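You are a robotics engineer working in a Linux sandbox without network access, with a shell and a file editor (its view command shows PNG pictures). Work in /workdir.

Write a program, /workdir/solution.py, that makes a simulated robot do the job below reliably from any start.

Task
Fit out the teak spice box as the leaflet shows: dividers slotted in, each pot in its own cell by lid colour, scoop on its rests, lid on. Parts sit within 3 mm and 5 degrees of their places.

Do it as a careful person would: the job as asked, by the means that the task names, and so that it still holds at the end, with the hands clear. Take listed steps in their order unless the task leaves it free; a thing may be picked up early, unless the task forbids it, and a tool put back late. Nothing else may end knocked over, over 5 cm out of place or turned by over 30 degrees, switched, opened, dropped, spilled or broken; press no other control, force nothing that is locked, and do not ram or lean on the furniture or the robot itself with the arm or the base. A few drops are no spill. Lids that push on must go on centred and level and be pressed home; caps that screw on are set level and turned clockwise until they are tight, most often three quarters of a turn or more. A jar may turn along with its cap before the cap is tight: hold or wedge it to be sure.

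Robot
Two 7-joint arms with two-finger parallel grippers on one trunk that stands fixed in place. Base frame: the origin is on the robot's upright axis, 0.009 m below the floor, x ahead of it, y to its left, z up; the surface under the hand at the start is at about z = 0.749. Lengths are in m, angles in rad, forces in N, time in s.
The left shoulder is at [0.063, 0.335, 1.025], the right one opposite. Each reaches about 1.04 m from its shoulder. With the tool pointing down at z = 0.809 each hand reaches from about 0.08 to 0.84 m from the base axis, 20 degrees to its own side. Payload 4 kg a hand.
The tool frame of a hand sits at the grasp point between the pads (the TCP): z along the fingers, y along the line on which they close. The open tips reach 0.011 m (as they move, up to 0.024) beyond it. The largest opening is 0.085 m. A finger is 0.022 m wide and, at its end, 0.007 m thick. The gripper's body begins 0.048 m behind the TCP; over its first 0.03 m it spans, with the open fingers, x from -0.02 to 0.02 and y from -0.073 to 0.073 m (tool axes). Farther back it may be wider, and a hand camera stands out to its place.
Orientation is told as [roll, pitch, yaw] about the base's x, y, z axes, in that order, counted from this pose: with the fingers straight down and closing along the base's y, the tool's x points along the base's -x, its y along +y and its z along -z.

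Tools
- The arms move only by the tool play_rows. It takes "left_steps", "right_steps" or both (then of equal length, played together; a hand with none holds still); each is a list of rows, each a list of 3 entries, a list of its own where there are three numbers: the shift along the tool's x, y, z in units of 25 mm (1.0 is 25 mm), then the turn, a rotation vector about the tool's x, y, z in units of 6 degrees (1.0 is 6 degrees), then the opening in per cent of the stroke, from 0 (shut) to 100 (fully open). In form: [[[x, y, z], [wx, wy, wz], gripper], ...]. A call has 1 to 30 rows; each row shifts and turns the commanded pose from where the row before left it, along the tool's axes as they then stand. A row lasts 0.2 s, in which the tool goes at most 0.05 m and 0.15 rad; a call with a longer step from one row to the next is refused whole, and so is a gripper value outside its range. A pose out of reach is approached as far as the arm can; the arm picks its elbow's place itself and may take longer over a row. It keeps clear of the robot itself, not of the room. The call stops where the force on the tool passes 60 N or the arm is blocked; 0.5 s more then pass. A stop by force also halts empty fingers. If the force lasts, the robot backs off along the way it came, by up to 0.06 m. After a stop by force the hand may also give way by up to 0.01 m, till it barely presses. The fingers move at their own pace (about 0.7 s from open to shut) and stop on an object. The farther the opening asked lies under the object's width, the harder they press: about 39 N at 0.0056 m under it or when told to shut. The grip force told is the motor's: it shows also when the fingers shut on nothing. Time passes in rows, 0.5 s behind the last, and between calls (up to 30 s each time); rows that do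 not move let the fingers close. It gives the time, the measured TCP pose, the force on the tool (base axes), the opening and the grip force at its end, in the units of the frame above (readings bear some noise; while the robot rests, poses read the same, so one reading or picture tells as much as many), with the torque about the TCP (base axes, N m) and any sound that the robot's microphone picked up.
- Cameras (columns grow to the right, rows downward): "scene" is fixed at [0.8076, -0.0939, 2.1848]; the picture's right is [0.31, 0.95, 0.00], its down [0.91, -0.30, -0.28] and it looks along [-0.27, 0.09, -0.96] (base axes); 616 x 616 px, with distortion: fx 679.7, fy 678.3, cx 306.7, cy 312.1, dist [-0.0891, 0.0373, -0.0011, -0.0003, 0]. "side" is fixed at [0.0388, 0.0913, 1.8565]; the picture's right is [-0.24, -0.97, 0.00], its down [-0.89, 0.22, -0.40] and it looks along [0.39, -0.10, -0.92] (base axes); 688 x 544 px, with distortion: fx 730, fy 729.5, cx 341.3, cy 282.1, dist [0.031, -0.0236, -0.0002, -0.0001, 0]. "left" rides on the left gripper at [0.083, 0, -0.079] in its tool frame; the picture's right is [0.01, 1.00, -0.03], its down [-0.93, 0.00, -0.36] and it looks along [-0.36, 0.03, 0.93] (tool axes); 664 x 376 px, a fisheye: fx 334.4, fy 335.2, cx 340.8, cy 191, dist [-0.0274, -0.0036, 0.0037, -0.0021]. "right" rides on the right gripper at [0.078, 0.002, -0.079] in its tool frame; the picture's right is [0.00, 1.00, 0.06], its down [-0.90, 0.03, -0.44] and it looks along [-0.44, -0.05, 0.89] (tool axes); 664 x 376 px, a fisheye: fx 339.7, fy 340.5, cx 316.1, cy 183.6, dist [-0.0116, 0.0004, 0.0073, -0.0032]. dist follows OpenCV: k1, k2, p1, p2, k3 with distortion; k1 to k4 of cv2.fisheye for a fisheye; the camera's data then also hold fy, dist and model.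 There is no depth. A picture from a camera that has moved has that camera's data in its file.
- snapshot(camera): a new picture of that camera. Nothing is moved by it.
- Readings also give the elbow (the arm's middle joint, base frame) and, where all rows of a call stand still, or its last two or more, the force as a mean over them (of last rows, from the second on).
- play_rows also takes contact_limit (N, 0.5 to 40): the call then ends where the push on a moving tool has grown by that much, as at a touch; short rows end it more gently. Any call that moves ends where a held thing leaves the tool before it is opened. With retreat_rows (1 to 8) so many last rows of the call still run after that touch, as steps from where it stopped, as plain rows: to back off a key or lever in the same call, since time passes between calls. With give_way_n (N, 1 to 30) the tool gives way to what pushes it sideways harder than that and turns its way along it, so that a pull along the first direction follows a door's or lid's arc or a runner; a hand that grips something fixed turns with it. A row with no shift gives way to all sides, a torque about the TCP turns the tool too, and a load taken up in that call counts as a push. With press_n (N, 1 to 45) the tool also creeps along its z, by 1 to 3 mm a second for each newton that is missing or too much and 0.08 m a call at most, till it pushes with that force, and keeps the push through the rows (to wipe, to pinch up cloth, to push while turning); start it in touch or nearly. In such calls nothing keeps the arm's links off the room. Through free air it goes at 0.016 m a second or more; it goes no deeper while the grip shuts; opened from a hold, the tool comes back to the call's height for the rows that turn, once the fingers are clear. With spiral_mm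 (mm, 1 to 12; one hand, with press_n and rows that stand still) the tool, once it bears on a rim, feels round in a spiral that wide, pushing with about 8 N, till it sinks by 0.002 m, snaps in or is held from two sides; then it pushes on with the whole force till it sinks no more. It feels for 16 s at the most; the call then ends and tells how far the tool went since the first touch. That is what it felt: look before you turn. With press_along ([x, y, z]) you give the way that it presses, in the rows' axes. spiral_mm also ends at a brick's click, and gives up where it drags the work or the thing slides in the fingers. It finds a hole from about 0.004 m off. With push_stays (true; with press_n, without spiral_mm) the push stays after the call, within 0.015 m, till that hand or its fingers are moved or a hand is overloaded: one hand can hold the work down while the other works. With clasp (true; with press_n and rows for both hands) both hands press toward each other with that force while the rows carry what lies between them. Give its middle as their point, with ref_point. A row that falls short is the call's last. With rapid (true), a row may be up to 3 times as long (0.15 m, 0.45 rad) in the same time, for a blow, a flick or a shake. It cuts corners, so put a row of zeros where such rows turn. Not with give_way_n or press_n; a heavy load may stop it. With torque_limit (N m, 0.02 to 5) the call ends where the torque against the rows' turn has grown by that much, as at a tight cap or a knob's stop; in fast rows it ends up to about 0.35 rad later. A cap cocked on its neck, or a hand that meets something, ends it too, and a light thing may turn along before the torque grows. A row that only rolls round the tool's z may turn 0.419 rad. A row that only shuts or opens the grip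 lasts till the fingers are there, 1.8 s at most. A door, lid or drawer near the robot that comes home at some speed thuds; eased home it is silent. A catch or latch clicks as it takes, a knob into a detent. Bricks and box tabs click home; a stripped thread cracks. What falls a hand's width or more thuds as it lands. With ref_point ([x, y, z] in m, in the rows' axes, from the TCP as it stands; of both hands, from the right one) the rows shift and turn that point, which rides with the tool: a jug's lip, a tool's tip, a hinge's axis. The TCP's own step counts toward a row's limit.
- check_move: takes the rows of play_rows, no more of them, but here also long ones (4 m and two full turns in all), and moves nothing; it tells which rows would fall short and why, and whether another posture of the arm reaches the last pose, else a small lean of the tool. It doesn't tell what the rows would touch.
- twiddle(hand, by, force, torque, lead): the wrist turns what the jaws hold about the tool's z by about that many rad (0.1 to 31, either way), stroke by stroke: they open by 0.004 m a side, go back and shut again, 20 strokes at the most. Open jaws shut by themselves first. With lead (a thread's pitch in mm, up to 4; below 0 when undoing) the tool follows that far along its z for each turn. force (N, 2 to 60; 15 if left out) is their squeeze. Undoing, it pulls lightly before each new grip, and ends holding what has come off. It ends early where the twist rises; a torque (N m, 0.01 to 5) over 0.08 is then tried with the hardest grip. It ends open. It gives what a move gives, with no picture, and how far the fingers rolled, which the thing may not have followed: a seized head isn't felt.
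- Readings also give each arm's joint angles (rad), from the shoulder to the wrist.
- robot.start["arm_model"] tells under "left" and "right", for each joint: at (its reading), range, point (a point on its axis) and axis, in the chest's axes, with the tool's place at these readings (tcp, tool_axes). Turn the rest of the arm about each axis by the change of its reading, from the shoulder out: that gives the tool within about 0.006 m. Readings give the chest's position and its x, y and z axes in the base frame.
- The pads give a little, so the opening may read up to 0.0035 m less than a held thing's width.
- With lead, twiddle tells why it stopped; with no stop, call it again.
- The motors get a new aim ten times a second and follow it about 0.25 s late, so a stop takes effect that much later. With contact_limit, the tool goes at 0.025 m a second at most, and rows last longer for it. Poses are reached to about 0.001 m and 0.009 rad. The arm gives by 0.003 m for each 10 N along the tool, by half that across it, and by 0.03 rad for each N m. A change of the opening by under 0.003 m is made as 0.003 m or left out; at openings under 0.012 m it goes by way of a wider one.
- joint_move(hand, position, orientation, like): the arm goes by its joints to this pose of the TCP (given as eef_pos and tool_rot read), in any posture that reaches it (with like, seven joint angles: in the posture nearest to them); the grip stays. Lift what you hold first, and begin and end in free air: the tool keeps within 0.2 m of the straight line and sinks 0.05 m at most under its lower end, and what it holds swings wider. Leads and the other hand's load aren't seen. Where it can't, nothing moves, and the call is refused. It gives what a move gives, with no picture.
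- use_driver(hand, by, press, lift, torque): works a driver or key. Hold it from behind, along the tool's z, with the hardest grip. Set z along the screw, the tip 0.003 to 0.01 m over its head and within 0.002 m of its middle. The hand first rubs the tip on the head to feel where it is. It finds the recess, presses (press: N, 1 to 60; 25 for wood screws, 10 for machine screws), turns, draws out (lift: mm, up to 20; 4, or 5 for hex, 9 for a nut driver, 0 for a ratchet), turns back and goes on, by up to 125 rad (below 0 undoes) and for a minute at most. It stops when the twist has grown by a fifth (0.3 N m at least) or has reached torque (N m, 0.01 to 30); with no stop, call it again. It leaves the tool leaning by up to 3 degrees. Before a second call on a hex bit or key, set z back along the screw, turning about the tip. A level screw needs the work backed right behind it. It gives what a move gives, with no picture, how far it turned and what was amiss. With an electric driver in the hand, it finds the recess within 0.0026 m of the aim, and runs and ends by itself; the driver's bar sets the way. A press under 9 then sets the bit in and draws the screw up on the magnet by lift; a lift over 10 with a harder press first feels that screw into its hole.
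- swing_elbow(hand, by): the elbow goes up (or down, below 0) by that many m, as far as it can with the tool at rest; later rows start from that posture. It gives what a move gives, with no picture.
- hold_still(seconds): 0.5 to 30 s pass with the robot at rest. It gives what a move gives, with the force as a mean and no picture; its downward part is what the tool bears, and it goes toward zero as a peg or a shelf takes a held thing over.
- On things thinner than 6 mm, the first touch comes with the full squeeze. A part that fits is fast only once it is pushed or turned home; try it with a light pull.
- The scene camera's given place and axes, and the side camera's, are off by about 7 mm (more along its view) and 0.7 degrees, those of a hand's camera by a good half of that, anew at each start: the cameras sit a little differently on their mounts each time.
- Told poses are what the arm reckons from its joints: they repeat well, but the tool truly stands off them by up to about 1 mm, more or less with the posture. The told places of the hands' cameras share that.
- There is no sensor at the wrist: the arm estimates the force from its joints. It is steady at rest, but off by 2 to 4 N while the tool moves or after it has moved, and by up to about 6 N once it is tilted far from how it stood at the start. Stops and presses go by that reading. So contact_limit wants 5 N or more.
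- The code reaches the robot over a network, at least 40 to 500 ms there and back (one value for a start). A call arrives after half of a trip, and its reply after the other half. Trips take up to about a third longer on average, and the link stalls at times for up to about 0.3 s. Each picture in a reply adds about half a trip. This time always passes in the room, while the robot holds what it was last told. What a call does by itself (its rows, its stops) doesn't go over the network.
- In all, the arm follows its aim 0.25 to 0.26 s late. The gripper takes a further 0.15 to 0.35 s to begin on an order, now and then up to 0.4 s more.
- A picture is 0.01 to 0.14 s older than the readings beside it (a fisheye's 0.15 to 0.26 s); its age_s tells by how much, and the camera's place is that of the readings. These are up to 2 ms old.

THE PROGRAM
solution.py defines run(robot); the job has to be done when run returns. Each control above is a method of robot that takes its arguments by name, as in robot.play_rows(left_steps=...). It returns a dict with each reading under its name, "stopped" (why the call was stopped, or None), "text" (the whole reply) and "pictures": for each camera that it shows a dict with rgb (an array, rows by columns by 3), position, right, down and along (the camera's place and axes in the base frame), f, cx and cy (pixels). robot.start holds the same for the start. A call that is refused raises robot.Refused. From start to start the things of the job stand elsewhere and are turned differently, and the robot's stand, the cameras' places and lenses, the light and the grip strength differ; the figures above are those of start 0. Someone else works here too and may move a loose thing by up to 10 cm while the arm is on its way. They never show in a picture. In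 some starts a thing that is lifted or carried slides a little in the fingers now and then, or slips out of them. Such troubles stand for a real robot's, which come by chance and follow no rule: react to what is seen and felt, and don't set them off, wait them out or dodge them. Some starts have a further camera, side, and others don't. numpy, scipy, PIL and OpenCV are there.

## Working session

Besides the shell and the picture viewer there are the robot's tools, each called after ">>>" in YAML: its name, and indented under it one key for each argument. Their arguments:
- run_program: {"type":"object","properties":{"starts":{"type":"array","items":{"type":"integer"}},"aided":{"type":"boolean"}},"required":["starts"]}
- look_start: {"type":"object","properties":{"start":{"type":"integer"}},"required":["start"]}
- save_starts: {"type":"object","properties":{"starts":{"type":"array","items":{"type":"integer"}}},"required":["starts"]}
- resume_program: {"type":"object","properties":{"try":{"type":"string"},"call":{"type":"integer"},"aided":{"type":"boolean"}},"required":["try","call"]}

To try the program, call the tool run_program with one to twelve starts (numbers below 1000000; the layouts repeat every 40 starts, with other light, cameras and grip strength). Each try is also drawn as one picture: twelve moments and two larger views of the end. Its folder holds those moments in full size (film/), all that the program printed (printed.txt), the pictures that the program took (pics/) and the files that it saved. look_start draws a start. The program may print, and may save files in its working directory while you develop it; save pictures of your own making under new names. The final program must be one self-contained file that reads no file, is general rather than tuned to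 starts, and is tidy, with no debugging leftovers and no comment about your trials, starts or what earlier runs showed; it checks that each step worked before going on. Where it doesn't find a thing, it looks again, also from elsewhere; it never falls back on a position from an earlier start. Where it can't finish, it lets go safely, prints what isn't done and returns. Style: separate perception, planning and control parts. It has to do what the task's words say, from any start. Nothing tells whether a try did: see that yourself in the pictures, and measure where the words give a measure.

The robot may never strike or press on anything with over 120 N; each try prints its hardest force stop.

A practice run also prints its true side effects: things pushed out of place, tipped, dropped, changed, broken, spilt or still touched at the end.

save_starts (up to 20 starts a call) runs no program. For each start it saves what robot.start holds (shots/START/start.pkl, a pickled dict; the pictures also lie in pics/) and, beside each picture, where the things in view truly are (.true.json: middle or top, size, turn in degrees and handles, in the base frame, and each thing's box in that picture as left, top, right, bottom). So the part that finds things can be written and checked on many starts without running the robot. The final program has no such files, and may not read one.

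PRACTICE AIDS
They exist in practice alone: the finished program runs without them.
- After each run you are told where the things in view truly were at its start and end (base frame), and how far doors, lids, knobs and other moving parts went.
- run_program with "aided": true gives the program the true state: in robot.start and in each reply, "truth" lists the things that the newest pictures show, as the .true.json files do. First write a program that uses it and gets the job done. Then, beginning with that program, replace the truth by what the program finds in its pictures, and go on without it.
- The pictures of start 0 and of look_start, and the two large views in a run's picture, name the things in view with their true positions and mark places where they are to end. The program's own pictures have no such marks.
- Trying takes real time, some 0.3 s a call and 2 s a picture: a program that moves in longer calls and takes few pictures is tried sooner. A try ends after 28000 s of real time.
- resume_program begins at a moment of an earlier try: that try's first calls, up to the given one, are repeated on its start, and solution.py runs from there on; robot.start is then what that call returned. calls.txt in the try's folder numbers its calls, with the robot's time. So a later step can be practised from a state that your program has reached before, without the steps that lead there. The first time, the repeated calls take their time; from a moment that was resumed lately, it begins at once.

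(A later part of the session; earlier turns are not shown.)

```bash
cd /workdir && cat src/f_reach.py src/g_plan.py
```

```text
# ======================================================================================
# Planning: reach and paths
# ======================================================================================

def pointing_down(yaw, pitch=0.0):
    return rotation(yaw * EZ) @ rotation(pitch * EY) @ FINGERS_DOWN


def gap_between(points, others):
    return length(points[:, None] - others).min()


class Reach:
    """Where one arm works at ease, judged by its joint angles with the elbow up.

    A rack hangs on the wall beside the left shoulder, so that arm leans its elbow inward and stays behind a fence.
    """

    def __init__(self, start, side):
        model = start["arm_model"][side]
        self.sign, self.elbow_in = (1, 24 * DEG) if side == "left" else (-1, 0.0)
        self.points, self.axes = np.add(model["point"], start["chest position"]), unit(np.array(model["axis"]))
        self.angles = np.array(model["at"])
        self.tool = pose(np.add(model["tcp"], start["chest position"]), tool_axes(start[side + "_tool_rot"]))
        self.shoulder = self.points[1]
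        self.upper, self.fore, self.hand = length(np.diff([*self.points[1::2], self.tool[:3, 3]], axis=0))
        self.limits = np.array(model["range"])[:, 1]
        self.nearest = length(self.upper * EX + self.fore * rotation(self.limits[3] * EZ)[:, 0]) + 0.012
        self.farthest = self.upper + self.fore - 0.012
        self.fence = np.array([0.55, self.shoulder[1] - 0.015])

    def fence_by(self, box):
        """Sets the fence's corner by the box, which tells where in the room the robot stands."""
        self.fence = np.array([box.middle[0] - 0.19, max(box.middle[1] + 0.385, self.fence[1])])

    def overhang(self, point):
        if self.sign < 0:
            return -1.0
        return point[1] - self.fence[1] - np.clip(point[0] - self.fence[0], 0, 0.17)

    def wrist(self, frame):
        return frame[:3, 3] - self.hand * frame[:3, 2]

    def bearing(self, point):
        return heading(point - self.shoulder)

    def margin(self, frame):
        span = length(self.wrist(frame) - self.shoulder)
        return min(span - self.nearest, self.farthest - span)

    def _elbow_axes(self, frame):
        """Toward the wrist, and square to that upward and inward."""
        ahead = unit(self.wrist(frame) - self.shoulder)
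        inward = unit(np.cross(ahead, EZ))
        return np.array([ahead, np.cross(inward, ahead), self.sign * inward])

    def _links(self, frame):
        """The upper arm and the forearm, with the elbow where it belongs."""
        axes = self._elbow_axes(frame)
        span = np.clip(length(self.wrist(frame) - self.shoulder), self.nearest, self.farthest)
        along = (span ** 2 + self.upper ** 2 - self.fore ** 2) / (2 * span)
        off = math.sqrt(self.upper ** 2 - along ** 2)
        upper = np.array([along, off * math.cos(self.elbow_in), off * math.sin(self.elbow_in)]) @ axes
        return np.array([upper, span * axes[0] - upper])

    def skeleton(self, frame, elbow=None):
        """Points along the arm, the hand and its camera."""
        elbow = self.shoulder + self._links(frame)[0] if elbow is None else elbow
        corners = [self.shoulder, elbow, self.wrist(frame), *carry(frame, [(0, 0, -0.03), (0.08, 0, -0.09)])]
        return np.vstack([np.linspace(first, second, 8) for first, second in zip(corners, corners[1:])])

    def joints(self, frame):
        links = unit(self._links(frame))
        bend = swing(*links)
        upper, fore = (np.c_[np.cross(unit(bend), link), unit(bend), link] for link in links)
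        first, last = (Rotation.from_matrix(turn).as_euler("ZYZ")
                       for turn in (upper, fore.T @ frame[:3, :3] * [-1, -1, 1]))
        return np.r_[first, length(bend), last] * [-self.sign, 1, self.sign, 1, self.sign, 1, self.sign]

    def spare(self, frame):
        """How far each joint stays from its end."""
        return self.limits - np.abs(self.joints(frame))

    def strain(self, frame):
        """0 at ease, about 1 close to a joint's end or in an awkward posture, infinite out of reach."""
        margin, wrist = self.margin(frame), self.wrist(frame)
        overhang, crowding = self.overhang(wrist), 0.24 - length((wrist - self.shoulder * [1, -1, 1])[:2])
        if margin < 0 or overhang > 0.005 or crowding > 0:
            return math.inf
        joints = self.joints(frame)
        spare = self.limits - np.abs(joints)
        forward = joints[1] * math.cos(self.sign * joints[0] + self.bearing(wrist))
        troubles = [1 - margin / 0.04, 1.3 - spare[5] / 0.25, 1.3 - spare[6] / 0.55, 1.5 - joints[5] / 0.2,
                    1 - forward / 0.12, 0.5 + overhang / 0.03, 1 + crowding / 0.05]
        return (np.maximum(troubles, 0) ** 2).sum() if spare.min() > 0.03 else math.inf

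    def _forward(self, angles):
        """The tool's frame at the joint angles, with the places and axes of the joints."""
        chain, points, axes = pose(), [], []
        for point, axis, change in zip(self.points, self.axes, angles - self.angles):
            points.append(carry(chain, point))
            axes.append(chain[:3, :3] @ axis)
            chain = chain @ pose(point) @ turned(axis * change) @ pose(-point)
        return chain @ self.tool, np.array(points), np.array(axes)

    def easy_stretch(self, angles, frames):
        """How many of the frames the arm follows, moving its joints the least, before its elbow has drifted off."""
        for count, frame in enumerate(frames):
            for share in (0.4, 1.0, 1.0):
                tool, points, axes = self._forward(angles)
                jacobian = np.c_[np.cross(axes, tool[:3, 3] - points), axes].T
                angles = angles + share * np.linalg.lstsq(jacobian, difference(frame, tool), rcond=1e-3)[0]
            _, upward, inward = self._elbow_axes(frame) @ (points[3] - self.shoulder)
            drift = (math.atan2(inward, upward) - self.elbow_in) / DEG
            cramped = (self.limits - np.abs(angles)).min() < (0.05 if abs(drift) > 5 else 0.0)
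            if abs(drift) > 32 or cramped or (drift < -5 and self.overhang(points[3]) > 0):
                return count
        return len(frames)

    def split(self, frame):
        """The tool's yaw, counted within the wrist's range, and its lean as a rotation vector in the yawed axes."""
        slant, bearing = swing(-EZ, frame[:3, 2]), self.bearing(self.wrist(frame))
        yaw = heading(-rotation(-slant) @ frame[:3, 0])
        return (yaw - bearing) % (-2 * math.pi) + bearing, rotation(-yaw * EZ) @ slant

    def drawn_in(self, frame):
        """The frame, shifted level until the wrist gets there and is behind the fence."""
        frame = pose(-max(self.overhang(self.wrist(frame)) - 0.005, 0) * EY) @ frame
        wrist = self.wrist(frame) - self.shoulder
        span = np.clip(length(wrist), self.nearest - 0.005, self.farthest + 0.005)
        level = wrist * [1, 1, 0]
        return pose(unit(level) * math.sqrt(max(span ** 2 - wrist[2] ** 2, 1e-4)) - level) @ frame

    def path(self, start, goal, step):
        """Frames from start to goal, at most a step apart, that set off and arrive softly."""
        first, last = (np.hstack([frame[:3, 3], *self.split(frame)]) for frame in (start, goal))
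        change = last - first
        if separation(start, goal)[1] < 0.6:
            change[3] = math.remainder(change[3], 2 * math.pi)
        even = max(length(change[:3]) / step, (abs(change[3]) + length(change[4:])) / 0.13, 1.0)
        count = math.ceil(even) + (4 if even > 2 else 2)
        speeds = np.minimum(np.minimum(np.arange(1, count + 1), np.arange(count, 0, -1)), 3)
        states = first + np.outer(np.cumsum(speeds) / speeds.sum(), change)
        frames = [pose(state[:3], rotation(state[3] * EZ) @ rotation(state[4:]) @ FINGERS_DOWN) for state in states]
        return [self.drawn_in(frame) for frame in frames[:-1]] + [goal]

    def parked(self):
        """High above the table, out of the other arm's way."""
        axes = rotation(-55 * DEG * EY) @ pointing_down(-math.pi)
        return pose(self.shoulder + [0.41, -0.04, 0.46] + self.hand * axes[:, 2], axes)


def facing(mount, target, distance, axes):
    """The tool's frame, with these axes, whose camera looks at the target."""
    sight = mount[:3, :3] @ unit(np.array([0, -0.05, 1]))
    return pose(target - axes @ (mount[:3, 3] + distance * sight), axes)


def looking(reach, mount, target, distance, axes):
    """A frame that faces the target, swung about it as far as the reach demands."""
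    hinge = unit(np.cross(EZ, target - reach.shoulder))
    swings = sorted(itertools.product(range(-45, 46, 3), range(0, 25, 6)), key=length)
    frames = [facing(mount, target, distance, rotation((out * hinge + reach.sign * inward * EX) * DEG) @ axes)
              for out, inward in swings]
    easy = next((frame for frame in frames if reach.margin(frame) > 0.025 and reach.strain(frame) < 0.8), None)
    return reach.drawn_in(min(frames, key=reach.strain)) if easy is None else easy


def watch_post(reach, mount, now, load, worker, worker_skeleton, obstacles):
    """A frame that faces the other hand's load from the side, as squarely to that hand's pads as there is room for."""
    options, target, screen = [], load.middle, WRIST_SOLIDS.placed(worker)
    for azimuth, pitch, distance in itertools.product(range(15, 166, 15), (-30, -18, -5, 8), (0.32, 0.39, 0.48)):
        frame = facing(mount, target, distance, pointing_down((reach.sign * azimuth - 180) * DEG, pitch * DEG))
        eye = carry(frame, mount[:3, 3])
        sight = unit(target - eye)
        cost = 8 * distance - 2 * abs(sight @ worker[:3, 1]) - sight[2] + 3 * screen.hide(eye, load.core(), 0.01).mean()
        options += [(cost + abs(roll) / 120, facing(mount, target, distance, rotation(roll * DEG * sight) @ frame[:3, :3]))
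                    for roll in range(-90, 91, 45)]
    best = (math.inf, reach.parked())
    for cost, frame in sorted(options, key=lambda option: option[0]):
        if cost >= best[0]:
            break
        troubles = [(0.25 - gap_between(reach.skeleton(frame), worker_skeleton)) / 0.035,
                    (0.46 - length(reach.wrist(frame) - reach.shoulder)) / 0.08]
        cost += 3 * reach.strain(frame) + (np.maximum(troubles, 0) ** 2).sum() + 0.4 * separation(frame, now)[1]
        if cost < best[0] and obstacles.near(frame[:3, 3], 0.2).distance(carry(frame, OPEN_HAND)).min() > 0.04:
            best = (cost, frame)
    return best[1]


# ======================================================================================
# Planning: places and grasps
# ======================================================================================

@dataclass(eq=False)
class Place:
    """Where a part belongs in the box, and how far above that it starts to enter (mm at scale 1)."""
    shape: Shape
    position: tuple
    entry: float
    title: str
    label: str = ""
    drop: float = 0.0       # how far above it the fingers have to let go

    def frame(self, box):
        return pose(box.points(self.position), box.frame[:3, :3])

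    def hover(self, scale):
        """How far above it a part is held while it is lined up."""
        return (POT_HEIGHT if self.shape is POT else self.entry) * scale * MM + 0.012

    def suits(self, part):
        return part.shape is self.shape and part.label == self.label

    def has(self, part, box):
        """Whether the part sits here, as closely as pictures tell."""
        change = difference(part.frame, nearest_twin(self.frame(box), part))
        aside = 3 * MM if self.shape is SCOOP else 4 * MM       # walls hold the others closer than that
        return self.suits(part) and length(change[:2]) < aside and abs(change[2]) < 5 * MM and length(change[3:]) < 5 * DEG


def places(colours):
    """The leaflet's steps in their order."""
    shorts = [Place(SHORT, (GRID_X, y, FLOOR), RIM - FLOOR, f"{name} short divider")
              for name, y in (("right", -PITCH), ("middle", 0), ("left", PITCH))]
    longs = [Place(LONG, (GRID_X + x, 0, FLOOR), RIM - FLOOR, f"{name} long divider")
             for name, x in (("back", PITCH / 2), ("front", -PITCH / 2))]
    pots = [Place(POT, (GRID_X + (1 - row) * PITCH, (column - 1.5) * PITCH, FLOOR), RIM - FLOOR, f"{name} pot", name)
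            for (row, column), name in zip(itertools.product(range(3), range(4)), colours)]
    return shorts + longs + pots + [Place(SCOOP, (TROUGH_X, 0, SCOOP_AXIS_Z), 8, "scoop", drop=5.5 * MM),
                                    Place(LID, (0, 0, LEDGE), RIM - LEDGE, "lid")]


def twins(frame, shape):
    """The poses in which a part of the shape fills a place."""
    turns = {POT: range(0, 360, 15), SHORT: (90, 270), SCOOP: (0,)}.get(shape, (0, 180))
    return [frame @ turned(turn * DEG * EZ) for turn in turns]


def nearest_twin(frame, part):
    if part.shape is POT:
        return pose(frame[:3, 3], rotation(swing(part.frame[:3, 2], frame[:3, 2])) @ part.frame[:3, :3])
    return min(twins(frame, part.shape), key=lambda twin: separation(twin, part.frame)[1])


def grip_width(part):
    return 2 * {POT: CAP_RADIUS, SCOOP: HANDLE_RADIUS, LID: KNOB_RADIUS}.get(part.shape, DIVIDER_HALF) * part.scale * MM


def holds(part):
    """Ways to hold the part, the best first: (cost, the tool's frame in the part's)."""
    if part.shape is POT:
        spots, spins, tilts = [(0, 0, POT_HEIGHT - 16)], (0,), range(-50, 51, 10)
    elif part.shape is LID:
        spots, spins, tilts = [(0, 0, KNOB_TOP - 21)], range(0, 360, 30), range(-30, 31, 10)
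    elif part.shape is SCOOP:
        spots, spins, tilts = [(0, 0, -5.5)], (90, 270), range(-20, 21, 10)
    else:
        spots = [((along / 22) ** 2 + (17 - depth) / 12, along, DIVIDER_HEIGHT - depth)
                 for along in (0, 10, -10, 18, -18, 21, -21, 31, -31, 48, -48) for depth in (17, 12, 9)]
        spins, tilts = (90, 270), range(-40, 41, 10)
    found = []
    for (cost, along, lowest), spin, tilt in itertools.product(spots, spins, tilts):
        axes = pointing_down(spin * DEG, tilt * DEG)
        tips = np.array([0, along, lowest]) * part.scale * MM + 8 * MM * abs(math.sin(tilt * DEG)) * EZ
        tips += 6 * MM * axes[:, 2] * [1, 1, 0]
        found.append((cost + (tilt / 35) ** 2, pose(tips - tip_reach(grip_width(part)) * axes[:, 2], axes)))
    return sorted(found, key=lambda item: item[0])


def backed_off(frame, distance):
    """The tool's frame drawn back as nearly upward as the planes of its pads allow."""
    return pose(distance * unit(EZ - frame[2, 1] * frame[:3, 1])) @ frame


@dataclass
class Stance:
    """A frame of the tool at a part, with the gap that each finger leaves to it when open."""
    cost: float
    frame: np.ndarray = None
    gap: float = 0.0


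@dataclass
class Transfer:
    cost: float
    side: str = ""
    part: Thing = None
    take: Stance = None
    put: Stance = None


class GraspPlanner:
    """Chooses how one hand takes a part and puts it down, by the arm's ease and the room round the fingers."""

    GAPS = np.array([9, 6, 4, 2.5]) * MM
    LIFT = 0.09

    def __init__(self, scene, part, side, reach):
        self.part, self.side, self.reach = part, side, reach
        table = Solids([block((-2000, 2000), (-2000, 2000), (-100, 0))]).placed(pose(scene.table * EZ))
        self.obstacles = solids_of(scene.others(part)) + table
        self.wrist = WRIST_SOLIDS.skin()
        self.fingers = [finger_solids(grip_width(part) + 2 * gap).skin() for gap in self.GAPS]

    def improve(self, best, goals, surcharge):
        """A transfer to one of the goals that costs less than the best so far, or else that one."""
        starts = twins(self.part.frame, POT) if self.part.shape is POT else [self.part.frame]
        for cost, hold in holds(self.part):
            cost += surcharge
            if cost >= best.cost:
                break
            put = self.best_stance([goal @ hold for goal in goals], best.cost - cost, 3.5 * MM)
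            if put.frame is None:
                continue
            take = self.best_stance([start @ hold for start in starts], best.cost - cost - put.cost, 6 * MM, put.frame)
            if cost + take.cost + put.cost < best.cost:
                best = Transfer(cost + take.cost + put.cost, self.side, self.part, take, put)
        return best

    def best_stance(self, frames, limit, wanted_room, onward=None):
        best = Stance(math.inf)
        efforts = [(self._effort(frame, onward), frame) for frame in frames]
        for effort, frame in sorted(efforts, key=lambda item: item[0]):
            if not effort < min(best.cost, limit):
                break
            room, gap = self._room(frame, wanted_room)
            cost = effort + 8 * max(0.0, 1 - room / wanted_room) ** 2 if room > -MM else math.inf
            if cost < best.cost:
                best = Stance(cost, frame, gap)
        return best

    def _effort(self, frame, onward):
        if frame[2, 2] > -0.45:
            return math.inf
        reach, yaw = self.reach, self.reach.split(frame)[0]
        roll = yaw - reach.bearing(reach.wrist(frame)) + math.pi
        spin = 0.0 if onward is None else yaw - reach.split(onward)[0]
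        strain = max(reach.strain(frame), reach.strain(raised(frame, self.LIFT)))
        toward_partner = max(0.0, reach.sign * frame[1, 2])
        return 2 * strain + 0.1 * roll ** 2 + 0.04 * spin ** 2 + (1 + frame[2, 2]) + 2 * toward_partner

    def _room(self, frame, wanted):
        """The least room on either side of the fingers, with the gap that makes it largest."""
        best = (-math.inf, 0.0)
        around_wrist = self.obstacles.near(frame[:3, 3], 0.2).distance(carry(frame, self.wrist)).min() / 2
        close = self.obstacles.near(frame[:3, 3], 0.08)
        for gap, skin in zip(self.GAPS, self.fingers):
            if best[0] < min(gap, wanted, around_wrist) and gap <= 2 * wanted:
                best = max(best, (min(gap, around_wrist, close.distance(carry(frame, skin)).min()), gap))
        return best
```

```bash
cd /workdir && cat src/h_hand.py src/i_job.py
```

```text
# ======================================================================================
# Control: one hand
# ======================================================================================

class Hand:
    """Moves one arm by tool frames, and keeps its readings and its camera's calibration."""

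    def __init__(self, robot, side, readings):
        self.robot, self.side, self.readings = robot, side, readings
        self.reach = Reach(robot.start, side)
        self.sign = self.reach.sign
        self.mount = inverse(self.frame) @ camera_frame(robot.start["pictures"][side])
        self.correction = pose()
        self.partner = None
        self.opening = min(self.width, STROKE)

    @property
    def frame(self):
        return pose(self.readings[self.side + "_eef_pos"], tool_axes(self.readings[self.side + "_tool_rot"]))

    @property
    def width(self):
        return self.readings[self.side + "_width"]

    @property
    def elbow(self):
        return np.array(self.readings[self.side + "_elbow"])

    @property
    def is_gripping(self):
        return self.opening < self.width - 0.003

    def skeleton(self):
        return self.reach.skeleton(self.frame, self.elbow)

    def fingers(self):
        return finger_solids(self.width).placed(self.frame)

    def arm(self):
        """The gripper's body, the wrist and the forearm."""
        elbow, wrist = self.elbow, self.reach.wrist(self.frame)
        forearm = drum(50, 0, length(wrist - elbow) / MM, pose(elbow, rotation(swing(EZ, wrist - elbow))))
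        return WRIST_SOLIDS.placed(self.frame) + Solids([forearm])

    def play(self, frames, **options):
        """Goes through the frames, a row each. Returns why the robot stopped early, or None."""
        rows, before = [], self.frame
        for frame in frames:
            step = inverse(before) @ frame
            shift, turn = step[:3, 3], rotation_vector(step)
            parts = max(1, math.ceil(length(shift) / 0.049), math.ceil(length(turn) / 0.148))
            rows += [[(rotation(-turn * part / parts) @ shift / parts / 0.025).tolist(),
                      (turn / parts / (6 * DEG)).tolist(), 100 * self.opening / STROKE] for part in range(parts)]
            before = frame
        for first in range(0, len(rows), 30):
            reply = self.robot.play_rows(**{self.side + "_steps": rows[first:first + 30]}, **options)
            self.readings.update(reply)
            if reply["stopped"]:
                return reply["stopped"]
        return None

    def move(self, *goals, step=0.045, rest=0, **options):
        frames = [self.frame]
        for goal in goals:
            frames += self.reach.path(frames[-1], goal, step)
        return self.play(frames[1:] + frames[-1:] * rest, **options)

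    def grip(self, opening):
        self.opening = float(np.clip(opening, 0, STROKE))
        self.play([self.frame] * 2)

    def unwind(self, goal):
        """Goes by the joints to a frame in free air, with the elbow where it belongs and the wrist in mid range."""
        angles = Rotation.from_matrix(goal[:3, :3] @ FINGERS_DOWN).as_euler("xyz")
        try:
            self.readings.update(self.robot.joint_move(hand=self.side, position=goal[:3, 3].tolist(),
                                                       orientation=angles.tolist(),
                                                       like=self.reach.joints(goal).tolist()))
        except self.robot.Refused:
            self.move(goal)

    def easy_stretch(self, frames):
        return self.reach.easy_stretch(np.array(self.readings[self.side + "_joint angles"]), frames)

    def is_at(self, frame, tolerance=0.008):
        shift, turn = separation(self.frame, frame)
        return shift < tolerance and turn < 5 * tolerance

    def faces(self, point):
        local = carry(inverse(self.frame @ self.mount), point)
        return length(local) < 0.55 and unit(local)[2] > math.cos(14 * DEG)

    def travel(self, goal, step=0.045, right_of_way=True):
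        """A long move through free air. The other hand makes way, and the elbow is brought back as it drifts."""
        frames = self.reach.path(self.frame, goal, step)
        swept = np.vstack([self.reach.skeleton(frame) for frame in frames[::-2]])
        if right_of_way and not self.partner.is_gripping and gap_between(swept, self.partner.skeleton()) < 0.16:
            self.partner.park()
        for _ in range(5):
            easy = self.easy_stretch(frames)
            if easy == len(frames):
                break
            stopped = self.move(frames[easy - 1], step=step) if easy > 2 else None
            if stopped:
                return stopped
            self.unwind(next((frame for frame in frames[easy:] if self.reach.spare(frame).min() > 0.06), goal))
            frames = self.reach.path(self.frame, goal, step)
        return self.play(frames + [goal] * 2)

    def go_empty(self, goal, right_of_way=True):
        self.opening = STROKE
        if not self.is_at(goal):
            self.travel(goal, right_of_way=right_of_way)
        if not self.is_at(goal, 0.02):
            self.unwind(goal)

    def park(self):
        self.go_empty(self.reach.parked(), right_of_way=False)


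# ======================================================================================
# Control: the job
# ======================================================================================

class Mishap(Exception):
    """A step did not go as planned."""


class Lookout:
    """Takes the pictures, and keeps the scene up to date from them."""

    def __init__(self, robot, hands):
        self.robot, self.hands, self.scene = robot, hands, None

    def snap(self, hand):
        picture = self.robot.snapshot(camera=hand.side)["pictures"][hand.side]
        blockers = hand.fingers() + hand.partner.fingers() + hand.partner.arm()
        return View(picture, hand.side, blockers, hand.correction)

    @staticmethod
    def aim(hand, target, distance, yaw, pitch):
        """The frame for a look. The yaw (degrees) tells how far the camera stands from ahead toward its arm's side."""
        axes = pointing_down((hand.sign * yaw - 180) * DEG, pitch * DEG)
        return looking(hand.reach, hand.mount, target, distance, axes)

    def look(self, hand, *aim):
        hand.go_empty(self.aim(hand, *aim))
        return self.snap(hand)

    def look_closely(self, hand, part, yaw):
        """A look before a grasp with that yaw. A long part is seen broadside instead, so that both its ends show."""
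        if part.shape in (SHORT, LONG, SCOOP):
            easiest = hand.reach.bearing(part.middle) - math.pi
            yaw = easiest + math.remainder(heading(part.frame[:3, 1]) + math.pi / 2 - easiest, math.pi)
        distance = {LONG: 0.23, LID: 0.32}.get(part.shape, 0.21)
        return self.look(hand, part.middle, distance, hand.sign * (yaw / DEG + 180), 8)

    def beside(self, hand, ahead, out):
        return self.scene.box.middle + [ahead, hand.sign * out, 0.02]

    def is_on_side(self, hand, point, out=0.16):
        return hand.sign * (point - self.scene.box.middle)[1] > out

    def watch(self, worker, frame, load):
        """Stands the other hand where it sees the load that the worker holds at that frame."""
        hand, skeleton = worker.partner, worker.reach.skeleton(frame)
        if worker.is_gripping:
            skeleton = np.vstack([skeleton, worker.skeleton()])
        post = watch_post(hand.reach, hand.mount, hand.frame, load, frame, skeleton, solids_of(self.scene.others()))
        if not hand.is_at(post, 0.03):
            hand.go_empty(post)

    def get_bearings(self):
        """Finds the box and calibrates both cameras on it."""
        middle = np.array([0.55, 0.0, TABLE_GUESS + 0.03])
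        for attempt in range(3):
            posts = {hand: self.aim(hand, middle + [0.04 * attempt, 0.13 * hand.sign, 0], 0.45, 60, 12)
                     for hand in self.hands.values()}
            for hand, post in posts.items():
                hand.unwind(post)
                hand.grip(STROKE)
            views = [self.snap(hand) for hand in posts]
            box = find_box(views, middle, 0.42)
            if box is None:
                continue
            self.scene = Scene(box)
            for hand in reversed(posts):
                hand.reach.fence_by(box)
                hand.partner.park()
                target = self.beside(hand, 0, 0)
                ahead = hand.sign * hand.reach.bearing(target) / DEG
                for distance, yaw, pitch in CALIBRATION_LOOKS:
                    views.append(self.look(hand, target, distance, ahead + yaw, pitch))
            corrections = calibrate(box, views)
            if corrections:
                for side, correction in corrections.items():
                    self.hands[side].correction = correction
                return views
        raise Mishap("the box was not found")

    def read_leaflet(self, views):
        self.scene.find_leaflet(views)
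        for side, distance, yaw, pitch in LEAFLET_LOOKS:
            hand, leaflet = self.hands[side], self.scene.leaflet
            hand.partner.park()
            target = leaflet.points((130, -30, 0)) if leaflet else self.scene.box.middle + [0.25, 0, 0.11]
            view = self.look(hand, target, distance, yaw, pitch)
            colours = self.scene.find_leaflet([view]) and self.scene.read_leaflet(view)
            if colours:
                return colours
        raise Mishap("the leaflet could not be read")

    def survey(self, hand, centre, half, shapes):
        """Looks at an area from several sides: drops the parts that have gone and seeks the missing ones."""
        scene = self.scene
        hand.partner.park()
        views = [self.look(hand, centre + ahead * EX, 0.35, yaw, pitch) for ahead, yaw, pitch in SURVEY_LOOKS]
        if scene.track(scene.box, views, (2.5, 2.5, 0.2)) is False and not scene.seek_box(views):
            print("the box is not where it was")
        for part in list(scene.parts):
            if (np.abs(part.middle - centre)[:2] < half).all() and scene.track(part, views) is False:
                scene.parts.remove(part)
        for fallen in (False, True):
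            scene.seek(shapes, views, centre, np.add(half, 0.08), fallen)

    def survey_mats(self):
        for side, shapes in (("right", (LID, SHORT)), ("left", (POT, LONG, SCOOP))):
            self.survey(self.hands[side], self.beside(self.hands[side], -0.05, 0.31), (0.25, 0.22), shapes)

    def search(self, first):
        """Surveys round a point, and then the whole table for as long as a part is missing."""
        box = self.scene.box
        areas = [first] + [box.middle + [-0.05, out, 0] for out in (0.3, -0.3, 0.0)]
        for centre in areas:
            hand = self.hands["left" if centre[1] > box.middle[1] else "right"]
            self.survey(hand, np.r_[centre[:2], self.scene.table + 0.03], 0.22, KIT)
            if not self.scene.missing():
                return


CALIBRATION_LOOKS = ((0.31, 125, -15), (0.21, 85, 20), (0.36, 30, 30), (0.22, -15, 0), (0.30, -65, -10))
LEAFLET_LOOKS = (("right", 0.34, -150, -20), ("right", 0.38, -120, -10), ("left", 0.36, 110, -10))
SURVEY_LOOKS = ((-0.03, -45, 15), (0.05, 0, 12), (-0.11, 15, 20), (-0.02, 70, 14))


class Handling:
    """One transfer of a part by one hand."""

    def __init__(self, lookout, transfer, grid):
        self.lookout, self.scene, self.transfer, self.grid = lookout, lookout.scene, transfer, grid
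        self.hand, self.part = lookout.hands[transfer.side], transfer.part
        self.width, self.origin = grip_width(self.part), self.part.frame
        self.in_hand = self.grasped = inverse(transfer.take.frame) @ self.part.frame

    def is_holding(self):
        return self.hand.opening < self.width and -0.0039 < self.hand.width - self.width < 0.003

    def check_hold(self, stopped=None):
        self.part.frame = self.hand.frame @ self.in_hand
        if not self.is_holding():
            raise Mishap("it is not between the fingers")
        if stopped:
            raise Mishap(stopped)

    def take(self):
        hand, stance = self.hand, self.transfer.take
        hand.opening = self.width + 2 * stance.gap
        over = backed_off(stance.frame, 0.035)
        if hand.travel(raised(over, 0.035)) or hand.move(over, step=0.02, rest=1) or not hand.is_at(over):
            raise Mishap("the hand does not get there")
        if hand.move(stance.frame, step=0.004, contact_limit=7):
            raise Mishap("the fingers met something on their way down")
        hand.grip(self.width - 0.008)
        self.in_hand = inverse(hand.frame) @ self.part.frame
        self.in_hand[1, 3] -= carry(inverse(hand.frame), stance.frame[:3, 3])[1]
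        self.grasped = self.in_hand
        self.check_hold()

    def carry(self):
        """Lifts the part clear of what stands on its way, and takes it over its place."""
        hand, start, goal = self.hand, self.hand.frame, self.transfer.put.frame
        level = self.scene.table + (FLOOR + POT_HEIGHT) * self.part.scale * MM + 0.012
        skin = self.part.shape.solids.placed(self.in_hand, self.part.scale).skin()
        high = [raised(frame, level - carry(frame, skin)[:, 2].min()) for frame in (start, goal)]
        self.check_hold(hand.move(raised(start, 0.012), step=0.004))
        frames = hand.reach.path(*high, 0.03)
        if hand.easy_stretch(frames) < len(frames):
            high = [raised(frame, 0.04) for frame in high]
        self.check_hold(hand.move(high[0], step=0.03) or hand.travel(high[1], step=0.03))

    def measure(self, proof=0.035):
        """Sees where the box is and how the part lies in the fingers. That it slid has to show by so much support."""
        hand, scene, part = self.hand, self.scene, self.part
        watched = self.lookout.snap(hand.partner)
        views = [self.lookout.snap(hand), watched]
        told, part.frame = watched.frame, hand.frame @ self.in_hand
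        blockers = [other for other in scene.others(scene.box) if not (self.grid and other.shape in DIVIDERS)]
        for wide in (1, 4):
            box, watched.frame = scene.landmark(self.grid), told
            plays = [Play([box], (1.5 * wide, 1.5 * wide, 0.7), (0.05, 0.05, 0.4 * wide)), Play([watched], 0.7, 0.1)]
            if fit([box], views, plays, blockers, 10 + 5 * wide).support(box) > SURE[BOX]:
                break
        else:
            raise Mishap("the box is not seen where it was")
        scene.move_box(box.frame, part)
        found = []
        for doubt, shift, turn, reach in ((0, 0.8, 0.4, 10), (proof, 2.5, 2.5, 20), (proof + 0.01, 9, 10, 44)):
            trial = replace(part, frame=hand.frame @ self.grasped)
            pads = inverse(self.grasped) @ pose((tip_reach(self.width) - 0.008) * EZ)
            grasp = Play([trial], (shift, 0.4, shift), (0.5, turn, 0.4), pivot=pads)
            found.append((fit([trial], views, [grasp], scene.others(part), reach).support(trial) - doubt, doubt, trial))
        support, doubt, trial = max(found, key=lambda item: item[0])
        if support < 0.8 * SURE[part.shape]:
            raise Mishap("it is not seen between the fingers")
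        part.frame, self.in_hand = trial.frame, inverse(hand.frame) @ trial.frame
        if doubt:
            self.grasped = self.in_hand

    def seat(self, place):
        """The tool's frame with the part in its place."""
        return nearest_twin(place.frame(self.scene.box), self.part) @ inverse(self.in_hand)

    def line_up(self, place, proof):
        hand, height = self.hand, place.hover(self.part.scale)
        for _ in range(4):
            goal = raised(self.seat(place), height)
            self.check_hold(hand.move(goal, step=0.02, rest=1))
            if not hand.is_at(goal):
                raise Mishap("the hand does not get there")
            if not hand.partner.faces(self.part.middle):
                self.lookout.watch(hand, goal, self.part)
            self.measure(proof)
            shift, turn = separation(hand.frame, raised(self.seat(place), height))
            if shift < 3 * MM and turn < 2 * DEG:
                return

    def insert(self, place):
        hand, entry = self.hand, place.entry * self.part.scale * MM + 0.004
        for attempt, aside in enumerate((0 * EX, 0 * EX, EX, -EX, EY, -EY)):
            self.line_up(place, 0.0 if attempt == 1 else 0.035)
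            seat = pose(1.5 * MM * self.scene.box.frame[:3, :3] @ aside) @ self.seat(place)
            self.check_hold(hand.move(at_height(seat, hand.frame[2, 3] - 0.002)))
            if not hand.move(raised(seat, entry), step=0.005, contact_limit=8):
                hand.play([raised(seat, height) for height in np.arange(entry - MM, -3 * MM, -2 * MM)], contact_limit=8)
            self.check_hold()
            height = (hand.frame - seat)[2, 3]
            if height < 10 * MM if self.part.shape is POT else height < place.drop + 3.5 * MM and self.is_home(place):
                return
        raise Mishap("it does not go in")

    def is_home(self, place):
        self.measure()
        home = replace(self.part, frame=nearest_twin(place.frame(self.scene.box), self.part))
        return length(self.part.core() - home.core()).max() < place.drop + 2.5 * MM

    def let_go(self, gap):
        if self.part.shape is SCOOP:
            self.hand.move(raised(self.hand.frame, 0.8 * MM))
        if self.part.shape is LID and self.is_holding():
            self.hand.play([self.hand.frame] * 8, press_n=20, press_along=(-self.hand.frame[2, :3]).tolist())
        self.hand.grip(max(self.width + 2 * gap, 0.0125))
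        over = backed_off(self.hand.frame, 0.03)
        self.hand.move(over, step=0.01)
        self.hand.move(raised(over, 0.04), rest=1)

    def break_off(self):
        """Ends the transfer safely: a part that is still held goes back to where it was taken."""
        hand, home = self.hand, self.origin @ inverse(self.in_hand)
        if self.is_holding():
            level = max(hand.frame[2, 3], home[2, 3] + 0.09)
            for frame in (at_height(hand.frame, level), at_height(home, level), raised(home, 0.03)):
                hand.travel(frame, step=0.03)
            hand.move(home, step=0.002, contact_limit=7)
            self.part.frame = hand.frame @ self.in_hand
        self.let_go(self.transfer.take.gap)


class Job:
    ATTEMPTS = 6

    def __init__(self, robot):
        readings = dict(robot.start)
        self.hands = {side: Hand(robot, side, readings) for side in ("right", "left")}
        self.hands["left"].partner, self.hands["right"].partner = self.hands.values()
        self.lookout = Lookout(robot, self.hands)
        self.places = []

    @property
    def scene(self):
        return self.lookout.scene

    def work(self):
        self.places = places(self.lookout.read_leaflet(self.lookout.get_bearings()))
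        self.lookout.survey_mats()
        for place in self.places:
            self.fill(place)

    def part_at(self, place):
        return next((part for part in self.scene.parts if place.has(part, self.scene.box)), None)

    def fill(self, place):
        for _ in range(self.ATTEMPTS):
            handling = None
            try:
                grid = [] if place.shape in DIVIDERS else self.places[:5]
                handling = Handling(self.lookout, self.prepare(place), grid)
                handling.take()
                handling.carry()
                handling.insert(place)
                handling.let_go(handling.transfer.put.gap)
                part, handling = handling.part, None
                views = [self.lookout.snap(hand) for hand in self.hands.values()]
                if not self.scene.track(part, views, (1.5, 1.5, 1.0)) or not self.part_at(place):
                    raise Mishap("it does not sit in its place")
            except Mishap as mishap:
                print(f"{place.title}: {mishap}")
                if handling:
                    handling.break_off()
                self.lookout.search(self.focus.middle)
            if self.part_at(place):
                return
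        raise Mishap(f"the {place.title} could not be fitted")

    def plan(self, place, parts):
        goals = twins(raised(place.frame(self.scene.box), place.drop), place.shape)
        best = Transfer(math.inf)
        choices = [(0.0 if self.lookout.is_on_side(hand, part.middle, 0.0) else 1.2, hand, part)
                   for hand in self.hands.values() for part in parts]
        for crossing, hand, part in sorted(choices, key=lambda choice: choice[0]):
            best = GraspPlanner(self.scene, part, hand.side, hand.reach).improve(best, goals, crossing)
        if best.part is None:
            raise Mishap("there is no way to take it" if parts else "it was not found")
        return best

    def prepare(self, place):
        """Chooses a part for the place, and plans its transfer from a fresh close look."""
        seated = [self.part_at(other) for other in self.places]
        parts = [part for part in self.scene.parts if place.suits(part) and part not in seated]
        self.focus = parts[0] if parts else self.scene.box
        transfer = self.plan(place, parts)
        hand, self.focus = self.hands[transfer.side], transfer.part
        over = raised(transfer.put.frame, place.hover(transfer.part.scale))
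        load = replace(transfer.part, frame=over @ inverse(transfer.take.frame) @ transfer.part.frame)
        self.lookout.watch(hand, over, load)
        view = self.lookout.look_closely(hand, transfer.part, hand.reach.split(transfer.take.frame)[0])
        if not self.scene.track(transfer.part, [view]):
            raise Mishap("it is no longer where it was")
        return self.plan(place, [transfer.part])

    def finish(self):
        if self.scene:
            for hand in self.hands.values():
                hand.park()
        undone = [place.title for place in self.places if not self.part_at(place)] if self.places else ["everything"]
        print("not done: " + ", ".join(undone) if undone else "the spice box is fitted out")


def run(robot):
    job = Job(robot)
    try:
        job.work()
    except Mishap as mishap:
        print(mishap)
    job.finish()
```

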